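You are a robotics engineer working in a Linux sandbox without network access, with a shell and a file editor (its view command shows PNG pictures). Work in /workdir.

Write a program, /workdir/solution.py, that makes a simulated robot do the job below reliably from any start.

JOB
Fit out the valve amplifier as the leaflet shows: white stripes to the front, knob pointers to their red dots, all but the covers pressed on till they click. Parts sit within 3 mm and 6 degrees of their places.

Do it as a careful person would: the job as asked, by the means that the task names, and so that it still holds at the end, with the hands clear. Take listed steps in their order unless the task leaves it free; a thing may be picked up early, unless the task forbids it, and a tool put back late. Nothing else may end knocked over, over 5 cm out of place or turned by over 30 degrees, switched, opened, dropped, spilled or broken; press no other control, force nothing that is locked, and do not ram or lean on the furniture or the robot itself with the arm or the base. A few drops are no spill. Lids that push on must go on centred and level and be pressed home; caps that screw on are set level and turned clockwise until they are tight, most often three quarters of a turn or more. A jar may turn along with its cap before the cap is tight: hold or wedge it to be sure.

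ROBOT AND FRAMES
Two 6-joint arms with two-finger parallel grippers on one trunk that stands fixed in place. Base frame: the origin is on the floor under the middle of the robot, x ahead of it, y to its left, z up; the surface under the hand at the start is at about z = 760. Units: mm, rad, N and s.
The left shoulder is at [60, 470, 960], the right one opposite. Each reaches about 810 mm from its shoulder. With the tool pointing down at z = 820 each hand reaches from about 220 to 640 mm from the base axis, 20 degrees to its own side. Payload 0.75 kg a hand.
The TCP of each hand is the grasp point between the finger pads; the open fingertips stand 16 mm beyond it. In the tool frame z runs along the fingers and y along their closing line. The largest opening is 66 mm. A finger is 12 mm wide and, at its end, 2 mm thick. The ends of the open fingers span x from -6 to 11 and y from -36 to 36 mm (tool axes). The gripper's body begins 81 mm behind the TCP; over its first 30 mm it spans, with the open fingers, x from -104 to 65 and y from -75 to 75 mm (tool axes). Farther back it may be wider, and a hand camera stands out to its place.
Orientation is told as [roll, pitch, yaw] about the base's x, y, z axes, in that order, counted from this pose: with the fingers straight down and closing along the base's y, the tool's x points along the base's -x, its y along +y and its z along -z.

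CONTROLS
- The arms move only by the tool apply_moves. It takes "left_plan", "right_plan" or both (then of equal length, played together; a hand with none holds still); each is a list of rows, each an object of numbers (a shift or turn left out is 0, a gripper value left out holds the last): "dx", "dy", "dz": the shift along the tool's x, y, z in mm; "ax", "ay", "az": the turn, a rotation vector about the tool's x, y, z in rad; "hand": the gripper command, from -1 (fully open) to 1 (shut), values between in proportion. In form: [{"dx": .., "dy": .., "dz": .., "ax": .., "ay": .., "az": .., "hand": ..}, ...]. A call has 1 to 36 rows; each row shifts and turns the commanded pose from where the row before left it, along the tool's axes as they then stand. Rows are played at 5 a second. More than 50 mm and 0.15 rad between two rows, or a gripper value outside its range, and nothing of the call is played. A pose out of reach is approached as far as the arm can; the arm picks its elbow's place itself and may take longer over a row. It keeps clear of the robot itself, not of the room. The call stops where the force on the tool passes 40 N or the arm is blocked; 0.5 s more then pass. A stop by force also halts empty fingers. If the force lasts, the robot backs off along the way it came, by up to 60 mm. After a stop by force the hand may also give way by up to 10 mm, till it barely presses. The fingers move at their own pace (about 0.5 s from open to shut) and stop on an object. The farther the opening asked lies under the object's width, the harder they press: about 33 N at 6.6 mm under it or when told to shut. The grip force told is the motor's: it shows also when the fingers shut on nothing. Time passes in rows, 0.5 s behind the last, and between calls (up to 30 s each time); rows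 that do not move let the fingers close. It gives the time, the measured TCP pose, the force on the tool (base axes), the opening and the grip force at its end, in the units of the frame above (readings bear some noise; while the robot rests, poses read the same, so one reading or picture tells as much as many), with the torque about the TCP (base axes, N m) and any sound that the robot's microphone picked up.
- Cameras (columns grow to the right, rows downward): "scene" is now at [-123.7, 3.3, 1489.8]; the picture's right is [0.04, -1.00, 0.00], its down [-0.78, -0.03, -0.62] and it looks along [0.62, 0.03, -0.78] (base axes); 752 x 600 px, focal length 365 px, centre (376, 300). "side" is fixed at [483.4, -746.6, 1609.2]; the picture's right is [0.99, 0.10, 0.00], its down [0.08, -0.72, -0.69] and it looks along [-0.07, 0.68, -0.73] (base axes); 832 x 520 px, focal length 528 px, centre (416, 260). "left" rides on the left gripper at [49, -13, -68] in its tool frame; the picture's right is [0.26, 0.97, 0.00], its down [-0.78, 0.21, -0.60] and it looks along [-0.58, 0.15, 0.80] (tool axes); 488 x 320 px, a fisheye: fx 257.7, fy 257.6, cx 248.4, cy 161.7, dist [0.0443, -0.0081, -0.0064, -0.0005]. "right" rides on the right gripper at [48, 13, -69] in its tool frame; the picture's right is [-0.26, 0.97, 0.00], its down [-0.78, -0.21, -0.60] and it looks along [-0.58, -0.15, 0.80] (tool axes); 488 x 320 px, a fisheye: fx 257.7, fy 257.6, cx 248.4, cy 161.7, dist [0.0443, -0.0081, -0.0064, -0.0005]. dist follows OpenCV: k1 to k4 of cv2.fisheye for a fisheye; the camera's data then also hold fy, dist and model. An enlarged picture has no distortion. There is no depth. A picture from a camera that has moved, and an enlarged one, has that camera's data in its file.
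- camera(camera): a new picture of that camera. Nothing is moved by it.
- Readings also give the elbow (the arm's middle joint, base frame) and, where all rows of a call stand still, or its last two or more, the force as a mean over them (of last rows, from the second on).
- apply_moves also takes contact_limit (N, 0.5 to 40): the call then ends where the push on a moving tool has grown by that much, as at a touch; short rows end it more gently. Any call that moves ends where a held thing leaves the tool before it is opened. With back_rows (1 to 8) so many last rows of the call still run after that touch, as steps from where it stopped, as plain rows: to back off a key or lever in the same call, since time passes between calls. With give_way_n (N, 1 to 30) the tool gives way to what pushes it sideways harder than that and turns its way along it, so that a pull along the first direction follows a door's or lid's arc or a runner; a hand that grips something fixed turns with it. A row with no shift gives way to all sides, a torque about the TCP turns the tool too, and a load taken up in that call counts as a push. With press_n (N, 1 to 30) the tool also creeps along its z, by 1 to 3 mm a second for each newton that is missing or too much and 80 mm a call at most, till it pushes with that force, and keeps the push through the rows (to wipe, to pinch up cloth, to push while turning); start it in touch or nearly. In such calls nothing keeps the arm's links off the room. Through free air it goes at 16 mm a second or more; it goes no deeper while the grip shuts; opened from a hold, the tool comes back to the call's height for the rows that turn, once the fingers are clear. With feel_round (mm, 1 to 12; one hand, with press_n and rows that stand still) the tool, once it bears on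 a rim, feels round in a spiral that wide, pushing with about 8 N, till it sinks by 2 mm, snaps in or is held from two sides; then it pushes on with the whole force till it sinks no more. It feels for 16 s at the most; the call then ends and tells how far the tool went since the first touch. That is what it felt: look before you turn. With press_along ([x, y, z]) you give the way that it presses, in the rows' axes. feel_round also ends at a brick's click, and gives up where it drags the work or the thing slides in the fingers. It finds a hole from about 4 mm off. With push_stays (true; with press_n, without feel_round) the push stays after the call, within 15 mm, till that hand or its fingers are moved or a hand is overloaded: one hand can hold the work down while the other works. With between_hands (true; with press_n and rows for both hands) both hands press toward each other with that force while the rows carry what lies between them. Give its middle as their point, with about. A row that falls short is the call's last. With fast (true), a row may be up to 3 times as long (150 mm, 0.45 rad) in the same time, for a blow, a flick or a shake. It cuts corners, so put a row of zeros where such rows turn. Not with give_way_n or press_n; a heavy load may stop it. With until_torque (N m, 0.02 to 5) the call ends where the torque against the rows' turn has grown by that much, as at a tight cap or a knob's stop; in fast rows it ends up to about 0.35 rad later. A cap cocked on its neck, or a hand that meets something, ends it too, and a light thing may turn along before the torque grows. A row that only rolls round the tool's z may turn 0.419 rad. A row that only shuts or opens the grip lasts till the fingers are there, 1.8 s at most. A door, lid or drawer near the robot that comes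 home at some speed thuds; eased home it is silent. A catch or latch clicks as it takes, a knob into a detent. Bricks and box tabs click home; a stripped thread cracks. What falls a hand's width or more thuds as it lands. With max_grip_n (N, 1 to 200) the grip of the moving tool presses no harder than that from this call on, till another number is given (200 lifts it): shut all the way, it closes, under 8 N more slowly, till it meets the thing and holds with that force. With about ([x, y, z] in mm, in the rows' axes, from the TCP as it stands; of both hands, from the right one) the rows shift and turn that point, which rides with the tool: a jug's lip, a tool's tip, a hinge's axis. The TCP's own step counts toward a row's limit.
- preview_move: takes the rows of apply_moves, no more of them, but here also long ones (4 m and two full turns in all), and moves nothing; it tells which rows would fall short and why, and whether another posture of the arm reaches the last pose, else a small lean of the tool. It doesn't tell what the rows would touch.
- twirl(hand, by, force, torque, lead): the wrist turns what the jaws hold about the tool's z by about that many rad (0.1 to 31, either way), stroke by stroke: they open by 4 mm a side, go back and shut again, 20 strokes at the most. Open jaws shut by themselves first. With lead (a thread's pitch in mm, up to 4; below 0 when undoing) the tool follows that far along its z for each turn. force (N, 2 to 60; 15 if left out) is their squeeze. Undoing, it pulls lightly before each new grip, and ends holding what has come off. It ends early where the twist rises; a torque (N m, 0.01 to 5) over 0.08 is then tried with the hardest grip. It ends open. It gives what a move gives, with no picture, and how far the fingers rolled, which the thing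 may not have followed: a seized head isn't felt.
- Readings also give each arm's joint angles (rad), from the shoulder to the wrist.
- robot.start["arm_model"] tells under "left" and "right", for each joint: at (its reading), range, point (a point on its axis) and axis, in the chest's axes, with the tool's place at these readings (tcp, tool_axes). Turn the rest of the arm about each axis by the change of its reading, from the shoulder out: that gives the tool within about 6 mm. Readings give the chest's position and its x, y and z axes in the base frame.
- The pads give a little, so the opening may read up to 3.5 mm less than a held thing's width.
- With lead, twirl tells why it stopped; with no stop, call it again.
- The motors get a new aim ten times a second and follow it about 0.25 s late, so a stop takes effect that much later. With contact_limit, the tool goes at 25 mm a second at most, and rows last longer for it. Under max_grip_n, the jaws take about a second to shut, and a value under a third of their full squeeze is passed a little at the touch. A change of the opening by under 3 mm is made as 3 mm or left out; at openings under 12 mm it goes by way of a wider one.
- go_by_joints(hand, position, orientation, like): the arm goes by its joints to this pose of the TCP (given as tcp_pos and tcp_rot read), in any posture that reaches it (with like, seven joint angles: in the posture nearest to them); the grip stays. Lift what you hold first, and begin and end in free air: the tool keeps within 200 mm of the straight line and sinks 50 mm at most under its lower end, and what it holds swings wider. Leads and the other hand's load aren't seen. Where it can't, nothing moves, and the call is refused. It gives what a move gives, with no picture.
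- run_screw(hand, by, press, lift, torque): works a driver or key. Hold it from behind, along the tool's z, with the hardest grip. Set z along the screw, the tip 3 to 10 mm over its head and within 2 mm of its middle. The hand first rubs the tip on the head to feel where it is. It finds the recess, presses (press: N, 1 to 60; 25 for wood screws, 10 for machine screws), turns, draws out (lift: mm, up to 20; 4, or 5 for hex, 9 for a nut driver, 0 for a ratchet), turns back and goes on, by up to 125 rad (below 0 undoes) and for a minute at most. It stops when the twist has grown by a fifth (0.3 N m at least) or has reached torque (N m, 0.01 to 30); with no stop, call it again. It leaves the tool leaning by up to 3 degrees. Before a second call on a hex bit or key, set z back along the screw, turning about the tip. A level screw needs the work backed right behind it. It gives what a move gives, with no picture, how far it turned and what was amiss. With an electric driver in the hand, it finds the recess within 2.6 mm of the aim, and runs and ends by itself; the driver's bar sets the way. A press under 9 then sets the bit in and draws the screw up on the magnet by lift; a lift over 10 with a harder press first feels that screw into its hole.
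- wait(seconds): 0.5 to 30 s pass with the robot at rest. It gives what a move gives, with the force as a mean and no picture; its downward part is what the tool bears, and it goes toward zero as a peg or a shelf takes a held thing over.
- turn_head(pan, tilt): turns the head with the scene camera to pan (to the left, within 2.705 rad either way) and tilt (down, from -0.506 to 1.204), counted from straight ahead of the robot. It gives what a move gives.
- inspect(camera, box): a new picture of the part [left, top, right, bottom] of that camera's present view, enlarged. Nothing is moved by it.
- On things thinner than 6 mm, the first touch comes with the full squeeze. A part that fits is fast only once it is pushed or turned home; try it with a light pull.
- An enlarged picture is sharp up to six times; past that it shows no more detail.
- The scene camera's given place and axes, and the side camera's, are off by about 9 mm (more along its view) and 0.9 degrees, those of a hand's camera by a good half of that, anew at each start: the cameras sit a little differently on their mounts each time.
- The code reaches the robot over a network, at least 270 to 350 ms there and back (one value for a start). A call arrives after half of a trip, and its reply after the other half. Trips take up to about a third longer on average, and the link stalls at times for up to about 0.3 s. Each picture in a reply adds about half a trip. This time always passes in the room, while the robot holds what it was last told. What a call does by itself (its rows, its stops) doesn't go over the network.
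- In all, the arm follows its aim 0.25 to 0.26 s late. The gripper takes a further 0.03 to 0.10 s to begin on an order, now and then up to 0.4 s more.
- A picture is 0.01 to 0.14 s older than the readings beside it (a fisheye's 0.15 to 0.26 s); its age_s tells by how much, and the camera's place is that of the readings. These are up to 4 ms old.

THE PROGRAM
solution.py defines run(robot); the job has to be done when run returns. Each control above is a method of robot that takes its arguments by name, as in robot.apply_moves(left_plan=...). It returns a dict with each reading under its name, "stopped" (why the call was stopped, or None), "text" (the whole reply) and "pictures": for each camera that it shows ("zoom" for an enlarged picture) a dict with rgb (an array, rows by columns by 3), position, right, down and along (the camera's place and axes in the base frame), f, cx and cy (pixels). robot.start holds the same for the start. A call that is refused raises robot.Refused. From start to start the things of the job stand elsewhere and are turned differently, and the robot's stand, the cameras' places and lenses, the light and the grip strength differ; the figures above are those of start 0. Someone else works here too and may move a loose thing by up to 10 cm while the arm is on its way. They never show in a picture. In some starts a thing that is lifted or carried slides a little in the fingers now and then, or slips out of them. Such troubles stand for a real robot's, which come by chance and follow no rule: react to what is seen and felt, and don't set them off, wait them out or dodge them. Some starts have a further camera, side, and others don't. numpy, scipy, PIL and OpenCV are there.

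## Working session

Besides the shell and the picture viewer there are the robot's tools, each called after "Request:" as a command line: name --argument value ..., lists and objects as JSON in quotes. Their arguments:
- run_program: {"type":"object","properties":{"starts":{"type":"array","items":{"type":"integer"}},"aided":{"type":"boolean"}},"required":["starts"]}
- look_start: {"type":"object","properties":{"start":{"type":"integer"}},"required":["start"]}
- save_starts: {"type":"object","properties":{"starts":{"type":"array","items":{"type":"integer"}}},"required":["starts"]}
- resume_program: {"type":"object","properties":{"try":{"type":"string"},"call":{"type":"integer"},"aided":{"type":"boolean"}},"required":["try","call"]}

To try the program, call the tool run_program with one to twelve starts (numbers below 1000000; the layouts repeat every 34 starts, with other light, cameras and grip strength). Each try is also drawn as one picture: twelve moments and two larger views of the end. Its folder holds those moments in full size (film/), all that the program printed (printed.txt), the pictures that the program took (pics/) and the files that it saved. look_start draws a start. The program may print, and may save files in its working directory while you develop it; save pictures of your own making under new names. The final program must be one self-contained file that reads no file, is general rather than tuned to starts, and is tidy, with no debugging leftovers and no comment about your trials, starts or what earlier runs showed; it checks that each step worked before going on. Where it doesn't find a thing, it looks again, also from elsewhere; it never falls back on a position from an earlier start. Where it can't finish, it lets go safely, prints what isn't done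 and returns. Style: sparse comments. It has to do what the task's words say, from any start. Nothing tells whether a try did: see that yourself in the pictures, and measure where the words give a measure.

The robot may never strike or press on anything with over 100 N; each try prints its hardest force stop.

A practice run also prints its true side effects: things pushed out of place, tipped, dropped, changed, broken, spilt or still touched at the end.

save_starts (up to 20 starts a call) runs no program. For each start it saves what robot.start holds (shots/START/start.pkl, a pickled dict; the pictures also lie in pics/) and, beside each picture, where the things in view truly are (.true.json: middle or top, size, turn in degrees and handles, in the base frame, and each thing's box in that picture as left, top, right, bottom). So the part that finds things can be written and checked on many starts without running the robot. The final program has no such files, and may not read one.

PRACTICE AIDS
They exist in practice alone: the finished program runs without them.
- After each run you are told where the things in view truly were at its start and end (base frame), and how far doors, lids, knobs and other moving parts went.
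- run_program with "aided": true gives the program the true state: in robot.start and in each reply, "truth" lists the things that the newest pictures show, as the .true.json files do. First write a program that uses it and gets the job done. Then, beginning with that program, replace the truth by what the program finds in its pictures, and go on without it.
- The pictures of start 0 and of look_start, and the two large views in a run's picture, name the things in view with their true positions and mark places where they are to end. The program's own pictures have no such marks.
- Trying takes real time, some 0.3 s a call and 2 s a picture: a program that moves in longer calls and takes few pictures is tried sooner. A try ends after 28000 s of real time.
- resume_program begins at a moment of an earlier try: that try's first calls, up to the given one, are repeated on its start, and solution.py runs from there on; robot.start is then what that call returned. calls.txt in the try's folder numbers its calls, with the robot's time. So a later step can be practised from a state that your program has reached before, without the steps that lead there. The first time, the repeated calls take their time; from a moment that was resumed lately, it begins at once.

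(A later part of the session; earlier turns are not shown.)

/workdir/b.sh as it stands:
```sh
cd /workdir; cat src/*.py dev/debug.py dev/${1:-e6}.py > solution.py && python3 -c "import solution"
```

```bash
cd /workdir && cat src/h_job.py
```

```text
# ---------------------------------------------------------------- keeping track of the parts

# How far to either side the searches look, one after the other: the mats, beyond them, the mats, round the chassis.
SEARCH_ZONES = (290, 500, 290, 120)
ANY_PART = [block(shift(), (-200, 250), (-650, 650), (0, 115))]
FORCES = np.array([8, 16, 23, 29, 35, 41, 46, 51])


class Watcher(Rig):
    def missing(self):
        kinds = [slot.kind for slot in SLOTS]
        for part in self.loose + self.fitted + [arm.part for arm in self.arms if arm.part]:
            kinds.remove(part.kind)
        return kinds

    def overview(self, zone=300):
        self.park(*self.arms)
        return [self.look(None, np.array([10, y, 30.0]), 380) for y in (zone, -zone)]

    def still_there(self, part, views):
        fit = fit_edges(part.kind, part.pose, views, self.things(part), shift(*part.centre), (3, 3, 0.3, 1, 1, 4))
        self.note_still(part, fit)  #dbg
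        if fit.count < 50:
            return True
        if fit.share > 0.25 and not part.upright and norm((fit.pose - part.pose)[:3, 3]) > 3:
            part.pose = fit.pose
        return fit.share > 0.22 and norm((fit.pose - part.pose)[:3, 3]) < 5

    def survey(self, needed):
        """Checks that the loose parts lie where they did, and searches for those that don't."""
        views, known = self.overview(), len(self.loose)
        self.loose = [part for part in self.loose if self.still_there(part, views)]
        if len(self.loose) == known and needed not in self.missing():
            return
        for zone in SEARCH_ZONES:
            self.search(zone)
            if not self.missing():
                break

    def search(self, zone):
        views = self.overview(zone) + [self.look(None, 30 * Z, 380)]
        for arm in self.arms:
            ground = plane_grid(np.array([0, zone * arm.side, 30]), (175 if zone < 200 else 140, 140), 35).reshape(-1, 3)
            ground = ground[distance_to(CHASSIS, ground) > 0]
            views += self.look_around(arm, ground, 260, 8, self.things(), ANY_PART)
            self.travel(arm, PARK, ANY_PART)
        if zone == SEARCH_ZONES[0]:
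            self.mats = [Part(kind, find_mat(kind, side, views, self.things(*self.mats)).pose) for kind, side in ((TRAY, 1), (MAT, -1))]
        self.loose += find_parts(views, self.missing(), self.things(), plane_grid(10 * X, (240, zone + 270), CELL))
        self.note_survey(views)  #dbg

    def track_tray(self, arm, spot):
        """Follows the tray and what lies on it after it may have swung about this spot; tells how far the spot is lifted."""
        tray = self.mats[0]
        views = [self.look(arm), self.look(None, tray.centre, 330)]
        fits = [fit_edges(TRAY, shift(*spot) @ turn(2, yaw) @ shift(*-spot) @ tray.pose, views, self.things(tray), shift(*spot),
                          (3, 3, 4, 2, 2, 2)) for yaw in (0, 0.06, -0.06, 0.12, -0.12)]
        fit = max(fits, key=lambda each: each.share)
        lift = apply(fit.pose @ inverse(tray.pose), spot)[2] - spot[2]
        self.say("tray", fit.share, fit.count, nudge_of(inverse(tray.pose) @ fit.pose), lift, arm.force)  #dbg
        if fit.share < 0.25:
            return 0.0
        motion = shift(*fit.pose[:2, 3]) @ turn(2, np.arctan2(fit.pose[1, 0], fit.pose[0, 0])) @ inverse(tray.pose)
        for each in [part for part in self.loose if tray.solids()[0].distance(part.centre * [1, 1, 0] + Z) < 0] + [tray]:
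            each.pose = motion @ each.pose
        return lift

    def study(self, part):
        """Looks at a lying part from nearby, to tell its ends apart and to find its mark."""
        arm, solids = self.arms[int(part.centre[1] < 0)], self.things(part)
        views = [self.look(None, part.centre, 200)]
        views[0].slack = 2.0
        axis = apply(part.pose, np.linspace(0, part.kind.length, 5)[:, None] * Z)
        views += self.look_around(arm, axis, 160, 4, solids, zoom=(part.centre, part.kind.length + 70))
        sighting = polish(part.kind, part.pose, views, solids)
        self.note_fit(part, sighting.fit, views)  #dbg
        if sighting.fit.share < 0.25:
            self.loose.remove(part)
            raise Setback("the part is no longer there")
        part.forget_mark()
        adopt_fit(part, sighting.fit, solids)
        self.say("study", sighting.score, part.keyed, part.closed_end)  #dbg

    def measure(self, part, cameras, axes, spread):
        """Fits the part to new pictures; cameras maps each arm (None: the scene) to how far it may be off.

        Tells whether its mark was seen, or None if the part wasn't.
        """
        views = []
        for arm, slack in cameras.items():
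            views.append(self.look(arm, part.centre, 0.6 * part.kind.length + 60 if arm else 200))
            views[-1].slack = slack
        solids, fits = self.things(part), []
        for wider in (1, 2.5, 4):
            if not fits or fits[-1].share < 0.36:
                fits.append(fit_edges(part.kind, part.pose, views, solids, axes, wider * np.array(spread)))
        fit = fits[np.argmax([each.share - 0.03 * i for i, each in enumerate(fits)])]
        if fit.share < 0.4 and any(arm.part is part for arm in self.arms):
            swung = [fit_edges(part.kind, axes @ turn(1, angle) @ inverse(axes) @ part.pose, views, solids, axes, 2 * np.array(spread))
                     for angle in np.arange(1, 24) * PI / 12]
            fit = max([fit] + [each for each in swung if each.share > max(0.36, fit.share + 0.1) and each.count > 40],
                      key=lambda each: each.share)
        self.note_fit(part, fit, views)  #dbg
        return adopt_fit(part, fit, solids) if fit.share > 0.27 else None

    def holding(self, arm, kind):
        return abs(arm.width + 1.5 - 2 * kind.radius) < 3.5 or kind is RECTIFIER and 26 < arm.width < 36

    def check_hold(self, arm, trust_scene=False):
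        """Measures how the part lies in the hand; tells whether its mark was seen."""
        part = arm.part
        if not self.holding(arm, part.kind):
            raise Setback("the part slipped out")
        part.pose = arm.pose @ arm.hold
        cameras = {arm: 0.8, None: 0.2} if trust_scene else {arm: 0.3, None: 1.5}
        marked = self.measure(part, cameras, arm.pose @ PAD, (2, 1.2, 2, 1.5, 5, 1.5))
        if marked is None:
            raise Setback("the part is not where the hand took it")
        arm.hold = inverse(arm.pose) @ part.pose
        return marked


# ---------------------------------------------------------------- handling the parts

def axis_change(kind, before, after):
    """The least motion that takes a part from one pose to another, ignoring a round part's spin."""
    if kind is COVER:
        return after @ inverse(before)
    swing = Rotation.from_rotvec(np.cross(before[:3, 2], after[:3, 2])).as_matrix()
    return frame(swing, after[:3, 3] - swing @ before[:3, 3])


def far_apart(a, b):
    change = nudge_of(inverse(a) @ b)
    return norm(change[:3]) > 15 or norm(change[3:]) > 20


def centred(kind, hold):
    """The pose that a part takes in the tool's frame as the fingers shut on it."""
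    pivot = apply(hold, apply(inverse(hold), PAD[:3, 3]) * Z)
    if kind is COVER:
        face = hold[:3, abs(hold[1, :3]).argmax()]
        swing = np.cross(face * np.sign(face[1]), Y)
    else:
        swing = np.cross(hold[:3, 2], unit(hold[:3, 2] * [1, 0, 1]))
    return shift(*pivot * [1, 0, 1]) @ nudge(np.r_[0, 0, 0, 100 * swing]) @ shift(*-pivot) @ hold


def top_of(part):
    return max(solid.surface(6)[:, 2].max() for solid in part.solids())


class Handler(Watcher):
    def grasp(self, arm, part, grasp):
        """Comes down on a part that stands or lies free, and shuts the fingers on it."""
        solids = self.obstacles(part)
        purpose = min(("pick", "tight pick"), key=lambda each: pick_costs(arm, part, grasp[None], solids, each)[0])
        tool, before = part.pose @ grasp, part.pose
        up, over = way_out(tool), top_of(part) - tool[2, 3]
        self.park(self.other(arm))
        self.grip(arm, opening_for(part.kind, purpose))
        self.travel(arm, arm.joints_for(moved(tool, up * max(35, over + 28))))
        spread = (3, 3, 1, 1, 1, 5) if part.upright else (3, 3, 1, 3, 3, 6)
        if self.measure(part, {arm: 0.1, None: 2.0}, shift(*part.centre), spread) is None:
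            self.loose = [each for each in self.loose if each is not part]
            raise Setback("the part is no longer there")
        planned, tool = tool, axis_change(part.kind, before, part.pose) @ tool
        if norm((tool - planned)[:3, 3]) > 6:
            raise Setback("the part has moved")
        self.glide(arm, moved(tool, up * max(12, over + 19)))
        untouched = self.glide(arm, tool, 6, free=False, contact_limit=18) and arm.force[2] < 8
        self.say("pick", purpose, nudge_of(inverse(tool) @ arm.pose), arm.force)  #dbg
        if untouched:
            self.settle(arm, tool, within=1.3)
        if norm((arm.pose - tool)[:3, 3]) < 6:
            self.grip(arm, 0)
        self.say("width", arm.width)  #dbg
        if not self.holding(arm, part.kind):
            part.failures += 1
            self.grip(arm, opening_for(part.kind, purpose))
            self.glide(arm, moved(arm.pose, 45 * up))
            raise Setback("the grasp failed")
        self.loose, self.fitted = ([each for each in parts if each is not part] for parts in (self.loose, self.fitted))
        arm.part, arm.hold = part, centred(part.kind, inverse(arm.pose) @ part.pose)

    def work_loose(self, arm):
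        """Wobbles a wedged part under a light pull, until it rises without the tray."""
        start, foot = arm.pose, arm.part.pose[:3, 3]
        steps = np.arange(1, 36)
        leans = np.minimum(np.minimum(steps, 35 - steps) / 3, 1)
        for count in range(1, 17):
            raised = shift(z=min(1 + 3 * count, 15))
            self.follow(arm, arm.joints_for(raised @ wobble(foot, (-1) ** count * steps * PI / 6, leans) @ start), free=False)
            trial = count >= 5 and count % 2
            if trial:
                self.glide(arm, shift(z=25) @ start, 3, free=False)
            self.say("wobble", count, (arm.pose - start)[:3, 3], arm.width)  #dbg
            if self.track_tray(arm, foot) < 3 and trial and arm.force[2] > -7.5 or not self.holding(arm, arm.part.kind):
                return
        self.glide(arm, shift(z=8) @ start, 3, free=False)
        self.release(arm, self.loose)
        raise Setback("the part is stuck in the tray")

    def pick(self, arm, part, grasp):
        self.grasp(arm, part, grasp)
        if wedged(part, self.mats[0]):
            self.work_loose(arm)
        self.glide(arm, moved(arm.pose, 30 * way_out(arm.pose)), 6)
        self.check_hold(arm)

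    def shove(self, arm, part, start):
        """Slides a lying part along its axis with the shut fingers."""
        tool, way = part.pose @ start, shove_way(part, 1 if start[2, 3] < part.kind.length / 2 else -1)
        self.park(self.other(arm))
        self.grip(arm, 0)
        self.travel(arm, arm.joints_for(moved(tool, 50 * way_out(tool))))
        if self.glide(arm, tool, 6, free=False, contact_limit=18):
            self.glide(arm, moved(tool, way + (RUN_UP - 5) * unit(way)), 4, free=False, contact_limit=18)
        gone = (arm.pose - tool)[:3, 3] @ unit(way)
        self.say("SHOVE", part.kind.name, part.centre, way, gone, tool[:3, 2], tool[:3, 1], arm.force)  #dbg
        part.pose = moved(part.pose, max(gone - (RUN_UP - 5), 0) * unit(way))
        part.failures = 0
        self.glide(arm, moved(tool, max(gone - 12, 0) * unit(way)), 4)
        self.glide(arm, moved(arm.pose, 45 * way_out(tool)))

    def release(self, arm, among):
        part = arm.part
        arm.part, part.pose = None, arm.pose @ arm.hold
        among.append(part)
        self.grip(arm, opening_for(part.kind, "place"))
        self.glide(arm, moved(arm.pose, max(30, top_of(part) - arm.pose[2, 3] + 28) * way_out(arm.pose)))

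    def hand_over(self, giver, grasp, meeting):
        part, taker = giver.part, self.other(giver)
        opening = opening_for(part.kind, "handover")
        self.park(taker)
        self.travel(giver, giver.joints_for(meeting @ inverse(giver.hold)))
        self.grip(taker, opening)
        self.travel(taker, taker.joints_for(meeting @ grasp @ shift(z=-STAND_OFF)))
        part.pose = giver.pose @ giver.hold
        if not self.holding(giver, part.kind):
            raise Setback("the part slipped out")
        if self.measure(part, {taker: 0.1, giver: 1.5, None: 1.5}, giver.pose @ PAD, (2, 2, 2, 2, 5, 2)) is None:
            raise Setback("the part is not where the hand took it")
        giver.hold = inverse(giver.pose) @ part.pose
        tool = axis_change(part.kind, meeting, part.pose) @ meeting @ grasp
        if far_apart(tool, meeting @ grasp):
            raise Setback("the part sits in the hand otherwise than planned")
        self.glide(taker, tool @ shift(z=-28))
        self.glide(taker, tool, 6, free=False, contact_limit=22)
        self.say("meet", nudge_of(inverse(tool) @ taker.pose))  #dbg
        if norm((taker.pose - tool)[:3, 3]) < 7:
            self.settle(taker, tool, within=1.3, weights=1, tries=2)
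            self.grip(taker, 0)
        self.say("widths", giver.width, taker.width)  #dbg
        keeper, leaver = (taker, giver) if self.holding(taker, part.kind) else (giver, taker)
        hold = centred(part.kind, inverse(keeper.pose) @ giver.pose @ giver.hold)
        keeper.part, keeper.hold, leaver.part = part, hold, None
        self.grip(leaver, opening)
        self.glide(leaver, leaver.pose @ shift(z=-STAND_OFF))
        self.park(leaver)
        self.check_hold(keeper)

    def lower(self, arm, slot, blind=False):
        """Lowers the held part into a slot, feeling for the way in; tells whether its mark was seen last."""
        def tool(height):
            return shift(*offset[:2], height) @ slot.pose @ inverse(arm.hold)

        def sunk():
            return (arm.pose @ arm.hold - slot.pose)[2, 3] < slot.entry - 2.7

        offsets = np.r_[np.zeros((2, 3)), 1.5 * circle(np.arange(6) * PI / 3), 3 * circle(np.arange(8) * PI / 4)]
        offset, marked = offsets[0], False
        self.park(self.other(arm))
        self.travel(arm, arm.joints_for(tool(slot.entry + 16)))
        self.clicked = False
        for attempt, offset in enumerate(offsets):
            if attempt in (0, 1, 2, 8) and not blind:
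                marked = self.check_hold(arm, trust_scene=abs(slot.pose[1, 3]) < 135)
                if far_apart(arm.pose, tool(slot.entry + 16)) or joint_margin(arm.joints_for(tool(0))) < -0.05:
                    raise Setback("the part sits in the hand otherwise than planned")
            if blind and not slot.entry:
                break
            self.glide(arm, tool(slot.entry + 6), 5)
            self.settle(arm, tool(slot.entry + 3), arm.hold[:3, 3], within=0.7, weights=(1, 1, 0.3), tries=4)
< truncated lines 286-306 >
...t[2, 3]) @ start)
            trim = trim + 0.6 * (q - arm.q)
            load = arm.load_from(q, point, force * Z)
            arm.heading = np.clip(-load / 0.3, -1, 1)
            done = self.play(arm, arm.rows(np.linspace(arm.aim, q + trim - arm.lag(q, load), 4)[1:]))
            self.note_press(arm, force, start)  #dbg
            if self.clicked != clicked or not done or norm(arm.force) > 35 or norm((arm.pose - start)[:3, 3] * [1, 1, 0.6]) > 4:
                break
        arm.heading = np.zeros(6)
        self.play(arm, arm.rows(np.linspace(arm.aim, arm.q - arm.lag(arm.q), 4)[1:]))

    def push_home(self, part):
        """Presses on the top of a part that stands in its place."""
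        opening = 22 if part.kind is SHIELD else 13
        tilts = np.repeat([0, 0.12, -0.12, 0.25, -0.25], 24)
        tools = (shift(*part.pose[:2, 3], top_of(part)) @ turn(2, np.arange(120) * PI / 12) @ turn(1, PI + tilts)
                 @ shift(*-FINGERTIPS))
        costs = np.array([access_costs(arm, tools, 25, opening, self.obstacles(part)) + 20 * abs(tilts)
                          + norm(arm.base[:2, 3] - part.centre[:2]) / 200 for arm in self.arms])
        if costs.min() == np.inf:
            raise Setback("its top is out of reach")
        arm, tool = self.arms[costs.min(1).argmin()], tools[costs.min(0).argmin()]
        self.grip(arm, opening)
        self.travel(arm, arm.joints_for(moved(tool, 25 * Z)))
        self.settle(arm, moved(tool, 5 * Z), FINGERTIPS, weights=(1, 1, 0.3))
        self.glide(arm, tool, 2.5, free=False)
        self.press(arm, FINGERTIPS)
        self.glide(arm, moved(tool, 30 * Z))

    def take_hold(self, part, wanted):
        """Grasps a part that stands in its place; tells the arm, and how much of the wanted turn it has room for."""
        solids = self.obstacles(part)
        options = {arm: pick_options(arm, part, solids) for arm in self.arms}
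        for angle in wanted * 0.7 ** np.arange(6):
            choices = []
            for arm, (poses, costs) in options.items():
                costs = costs + 10 * (1 + poses[:, 2, 2])
                for share in (0.25, 0.5, 0.75, 1):
                    turned = turn(2, share * angle) @ poses
                    costs += pick_costs(arm, part, turned, solids, "place") / 4
                    costs[abs(arm.joints_for(part.pose @ turned) - arm.joints_for(part.pose @ poses)).max(1) > 2.5] = np.inf
                choices += [(cost, arm, pose) for cost, pose in zip(costs, poses) if cost < np.inf]
            if choices:
                _, arm, grasp = min(choices, key=lambda choice: choice[0])
                self.grasp(arm, part, grasp)
                return arm, angle
        raise Setback("there is no room to turn it")

    def pull_off(self, part, slot):
        arm, _ = self.take_hold(part, 0)
        start, self.clicked = arm.pose, True
        self.press(arm, arm.hold[:3, 3], -FORCES)
        if self.clicked:
            arm.hold = inverse(arm.pose) @ part.pose
            self.release(arm, self.fitted)
        else:
            self.glide(arm, moved(start, (slot.entry + 16) * Z), 4)

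    def twist(self, part, angle):
        arm, angle = self.take_hold(part, angle)
        self.say("TWIST", arm.name, np.degrees(angle))  #dbg
        turns = turn(2, np.linspace(0, angle, int(abs(angle) / 0.06) + 3)[1:])
        self.follow(arm, arm.joints_for(arm.pose @ arm.hold @ turns @ inverse(arm.hold)), free=False)
        self.release(arm, self.fitted)

    def set_aside(self, arm, keep_free=(), blind=False):
        slot = resting_place(arm, self.mats, self.obstacles(), keep_free)
        if slot is None:
            raise Setback("there is no room to put the part down")
        self.say("ASIDE", arm.part.kind.name, slot.pose[:3, 3], slot.entry)  #dbg
        self.lower(arm, slot, blind)
        self.release(arm, self.loose)


def yaw_error(part, slot):
    turned = inverse(slot.pose) @ part.pose
    return 0.0 if part.kind in (COVER, SHIELD) else np.arctan2(turned[1, 0], turned[0, 0])


# ---------------------------------------------------------------- the job

ATTEMPTS = 12


class Job(Handler):
    def __init__(self, robot):
        super().__init__(robot)
        self.done = {}

    def planner(self, slot):
        return Planner(self.arms, slot, self.obstacles(), self.scene.pose[:3, 3], self.rng)

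    def holder(self):
        return next((arm for arm in self.arms if arm.part), None)

    def cornered(self, part):
        """Whether the part lies so close to the chassis that it has to be slid out first."""
        if part.upright or part.centre[2] > DECK_Z or distance_to(CHASSIS, part.centre) > part.kind.radius + 16:
            return False
        solids = self.obstacles(*self.loose)
        return part.failures > 1 or all(pick_options(arm, part, solids).costs.min(initial=np.inf) > 14 for arm in self.arms)

    def options(self, part, *without):
        find = wobble_options if wedged(part, self.mats[0]) else shove_options if self.cornered(part) else pick_options
        return {arm: start for arm in self.arms if len((start := find(arm, part, self.obstacles(part, *without))).costs)}

    def choose(self, slot):
        """The loose part that suits this slot best, as against the last slot of its kind."""
        planners = [self.planner(slot), self.planner([each for each in SLOTS if each.kind is slot.kind][-1])]

        def rank(part):
            starts = self.options(part)
            here, there = (min((min(planner.direct(arm, start).cost, start.costs.min() + 8) for arm, start in starts.items()),
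                               default=500) for planner in planners)
            return here - 0.8 * there + 3 * part.failures - 10 * teetering(part, self.mats)

        parts = [part for part in self.loose if part.kind is slot.kind]
        if not parts:
            raise Setback("the part was not found")
        return min(parts, key=rank)

    def make_room(self, part):
        """Moves away a neighbour that keeps the fingers from the part."""
        near = [each for each in self.loose if each is not part and norm(each.centre - part.centre) < 110]
        free = {each: starts for each in near if not self.cornered(each) and (starts := self.options(each))}
        for count in (1, 2, 3):
            choices = []
            for group in combinations(near, count):
                if free.keys() & group and (starts := self.options(part, *group)):
                    cost, _, grasp = cheapest(starts)
                    cost += 6 / sum(len(start.costs) for start in starts.values())
                    cost += sum(3 * each.failures + 4 * (not each.upright) + 6 * wedged(each, self.mats[0]) for each in group)
                    choices += [(cost + cheapest(free[each])[0], each, grasp) for each in group if each in free]
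            if choices:
                _, blocker, grasp = min(choices, key=lambda choice: choice[0])
                tool = part.pose @ grasp
                needed = [s for rise in (0, 15) for s in gripper_solids(moved(tool, rise * way_out(tool)), 2 * part.kind.radius, 13)]
                _, arm, grasp = cheapest(free[blocker])
                self.say("BLOCKER", count, blocker.kind.name, blocker.centre)  #dbg
                blocker.failures += 1
                self.pick(arm, blocker, grasp)
                self.set_aside(arm, needed)
                return
        raise Setback("the fingers cannot get at the part")

    def secure(self, wanted):
        """Moves a part that would roll off the mat as the wanted one is taken; tells whether there was one."""
        for part in self.loose:
            beside = part is not wanted and part.centre[1] * wanted.centre[1] > 0
            if beside and part.failures < 2 and teetering(part, self.mats) and self.options(part):
                part.failures += 1
                self.say("SECURE", part.kind.name, part.centre)  #dbg
                self.study(part)
                if starts := self.options(part):
                    _, arm, grasp = cheapest(starts)
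                    self.pick(arm, part, grasp)
                    self.set_aside(arm)
                return True
        return False

    def fetch(self, slot):
        """Picks up a part for the slot, after clearing the way to it."""
        for _ in range(7):
            self.survey(slot.kind)
            part = self.choose(slot)
            if self.secure(part):
                continue
            if not part.upright:
                self.study(part)
            starts = self.options(part)
            if not starts:
                self.make_room(part)
                continue
            _, arm, grasp = cheapest(starts)
            if self.cornered(part):
                self.shove(arm, part, grasp)
                continue
            plan = self.planner(slot).plan(starts, part.keyed)
            if plan.cost < (14 if part.kind is KNOB else np.inf):
                self.note_plan(part, plan)  #dbg
                arm, grasp = plan.arm, plan.grasps[0]
            return self.pick(arm, part, grasp)
        raise Setback("the fingers cannot get at the part")

    def deliver(self, slot):
        """Brings the held part into the slot, or puts it down where that is the way to a better grasp."""
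        planner, part = self.planner(slot), self.holder().part
        for _ in range(6):
            arm = self.holder()
            for _ in range(3):
                if not part.keyed and (q := planner.showing(arm, inverse(arm.hold))) is not None:
                    self.travel(arm, q)
                    self.check_hold(arm)
            held = inverse(arm.hold)[None]
            plan = planner.plan({arm: Grasps(held, np.zeros(1))}, part.keyed)
            if part.kind is KNOB and part.keyed and plan.cost > 10:
                cost, spot = planner.stopover(arm, held[0], self.mats)
                if cost < plan.cost:
                    self.say("STOPOVER", cost, plan.cost, spot.pose[:3, 3])  #dbg
                    self.lower(arm, spot)
                    return self.release(arm, self.loose)
            if plan.cost == np.inf:
                break
            self.note_plan(part, plan)  #dbg
            if plan.meeting is not None:
                self.hand_over(arm, plan.grasps[1], plan.meeting)
                continue
            seat = copy(slot)
            seat.pose = seatings(slot)[0][planner.place_costs(arm, held).argmin()]
            marked = self.lower(arm, seat)
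            if part.kind in (COVER, KNOB) or not marked:
                self.press(arm, arm.hold[:3, 3], (4,))
            elif not self.clicked:
                self.press(arm, arm.hold[:3, 3])
            return self.release(arm, self.fitted)
        self.set_aside(self.holder())

    def look_at_seat(self, part, slot):
        self.park(*self.arms)
        part.pose = slot.pose @ turn(2, yaw_error(part, slot))
        return self.measure(part, {None: 0.1}, slot.pose, (0.4, 0.4, 2, 0.5, 0.5, 1))

    def finish(self, part, slot):
        """Looks at the part in its place, and turns and presses it until it sits right."""
        twists = pushes = 0
        for _ in range(14):
            marked = self.look_at_seat(part, slot)
            offset, error = (part.pose - slot.pose)[:3, 3], yaw_error(part, slot)
            self.say("CHECK", part.kind.name, marked, self.clicked, offset, np.degrees(error))  #dbg
            if marked is None or norm(offset[:2]) > 3:
                self.fitted.remove(part)
                raise Setback("the part is not in its place")
            fast = self.clicked or part.kind is COVER or pushes > 1 and offset[2] < 1.3
            if fast and abs(error) > np.radians(4.6):
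                self.pull_off(part, slot)
                raise Setback("the part clicked home askew")
            if not fast and twists < 4 and (not marked or abs(error) > np.radians(2 + 0.4 * twists)):
                self.twist(part, -np.clip(error, -1.7, 1.7))
                twists += abs(error) < 0.3
            elif not fast or offset[2] > 2:
                self.push_home(part)
                pushes += 1
            else:
                return
        raise Setback("the part does not sit right")

    def recover(self, let_go):
        for arm in self.arms:
            if arm.part and not self.holding(arm, arm.part.kind):
                arm.part = None
        for blind in (False, True):
            if let_go and self.holder():
                with suppress(Setback, self.robot.Refused):
                    self.set_aside(self.holder(), blind=blind)

    def fit(self, slot):
        part, trouble = self.done.pop(slot, None), "no way to its place was found"
        for attempt in range(1, ATTEMPTS + 1):
            try:
                if part not in self.fitted:
                    if self.holder() and self.holder().part.kind is not slot.kind:
                        self.set_aside(self.holder())
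                    if not self.holder():
                        self.fetch(slot)
                    part = self.holder().part
                    self.deliver(slot)
                if part in self.fitted:
                    self.finish(part, slot)
                    self.done[slot] = part
                    return
            except (Setback, self.robot.Refused) as setback:
                trouble = str(setback)
                self.say("SETBACK", slot.kind.name, trouble)  #dbg
                self.recover(let_go=attempt % 3 == 0)
        raise Setback(f"{slot.kind.name}: {trouble}")

    def review(self):
        """Looks over the fitted parts, and mends any that has come loose."""
        self.popped = False
        for slot, part in list(self.done.items()):
            if part.kind is DRIVER and distance_to(self.things(part), part.centre) < 0:
                continue
            height = part.pose[2, 3]
            gone = self.look_at_seat(part, slot) is None
            self.say("FINAL", part.kind.name, gone, (part.pose - slot.pose)[:3, 3], np.degrees(yaw_error(part, slot)), part.pose[2, 3] - height)  #dbg
            if gone or part.pose[2, 3] > height + 0.7 or abs(yaw_error(part, slot)) > np.radians(5.2):
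                self.clicked = False
                self.fit(slot)

    def stand_back(self):
        """Puts down what is still held and takes both hands away from the work."""
        self.recover(let_go=True)
        for arm in self.arms:
            with suppress(Setback, self.robot.Refused):
                self.park(arm)


def run(robot):
    job = Job(robot)
    try:
        job.start_up()
    except (Setback, robot.Refused) as setback:
        print(f"Nothing is fitted: {setback}.")
        return
    try:
        for slot in SLOTS:
            job.fit(slot)
            if job.popped or slot is SLOTS[-1]:
                job.review()
    except (Setback, robot.Refused) as setback:
        print(f"Stopped at the {setback}. Not fitted: {', '.join(slot.kind.name for slot in SLOTS if slot not in job.done)}.")
    job.stand_back()
```

```bash
cd /workdir && sh b.sh && cat dev/e6.py && cat dev/sum.sh && sed -n 284,308p src/h_job.py && free -m && df -h . | tail -1
```

```text
ATTEMPTS=7
def run(robot):
    s=Debug(robot)
    try:
        s.start_up()
        for slot in SLOTS:
            if s.robot.last['t']>3600:return
            try:
                s.fit(slot)
                if s.popped or slot is SLOTS[-1]:s.review()
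            except Setback as e:
                s.say('GAVE UP',e);s.stand_back()
                if s.holder():return
        s.stand_back()
    except Exception:s.say(traceback.format_exc())
    finally:s.save()
for r in /workdir/runs/$1*; do echo "== ${r##*/} placed $(grep -c CHECK $r/notes.txt) $(tail -1 $r/notes.txt | cut -c1-40)"; grep -E "SETBACK|GAVE|SURVEY|SHOVE|STOPOVER|BLOCKER|ASIDE|Trace|TEXT" $r/notes.txt | grep -v "heard: snap" | sed 's/ mats.*//' | cut -c1-${2:-130} | awk '{k=$2 $3 $4 $5 $6 $7; if(c[k]++<2)print}' | head -${3:-16}; done
            self.glide(arm, tool(slot.entry + 6), 5)
            self.settle(arm, tool(slot.entry + 3), arm.hold[:3, 3], within=0.7, weights=(1, 1, 0.3), tries=4)
            if not slot.entry:
                break
            self.glide(arm, tool(slot.entry - 4.5), 2.5, free=False)
            self.say("probe", attempt, nudge_of(inverse(shift(z=slot.entry) @ slot.pose) @ arm.pose @ arm.hold), arm.force)  #dbg
            if not sunk():
                self.press(arm, arm.hold[:3, 3], (3,))
            if sunk():
                break
            self.glide(arm, tool(slot.entry + 14), 5)
        else:
            slot.missed_by.append(arm)
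            raise Setback("it would not go in")
        self.glide(arm, tool(1 if slot.entry else 0), 4, free=False, contact_limit=20)
        self.say("down", nudge_of(inverse(slot.pose) @ arm.pose @ arm.hold), arm.force)  #dbg
        return marked

    def press(self, arm, point, forces=FORCES):
        """Pushes this point of the tool straight down (or pulls it up) with growing force, until a click or pop."""
        start, trim, clicked = arm.pose, 0, self.clicked
        for force in forces:
            q = arm.joints_for(shift(z=arm.pose[2, 3] - start[2, 3]) @ start)
            trim = trim + 0.6 * (q - arm.q)
            load = arm.load_from(q, point, force * Z)
               total        used        free      shared  buff/cache   available
Mem:            3984         378        3318          13         511        3606
Swap:              0           0           0
/dev/vda        252G  2.3G   79G   3% /
```

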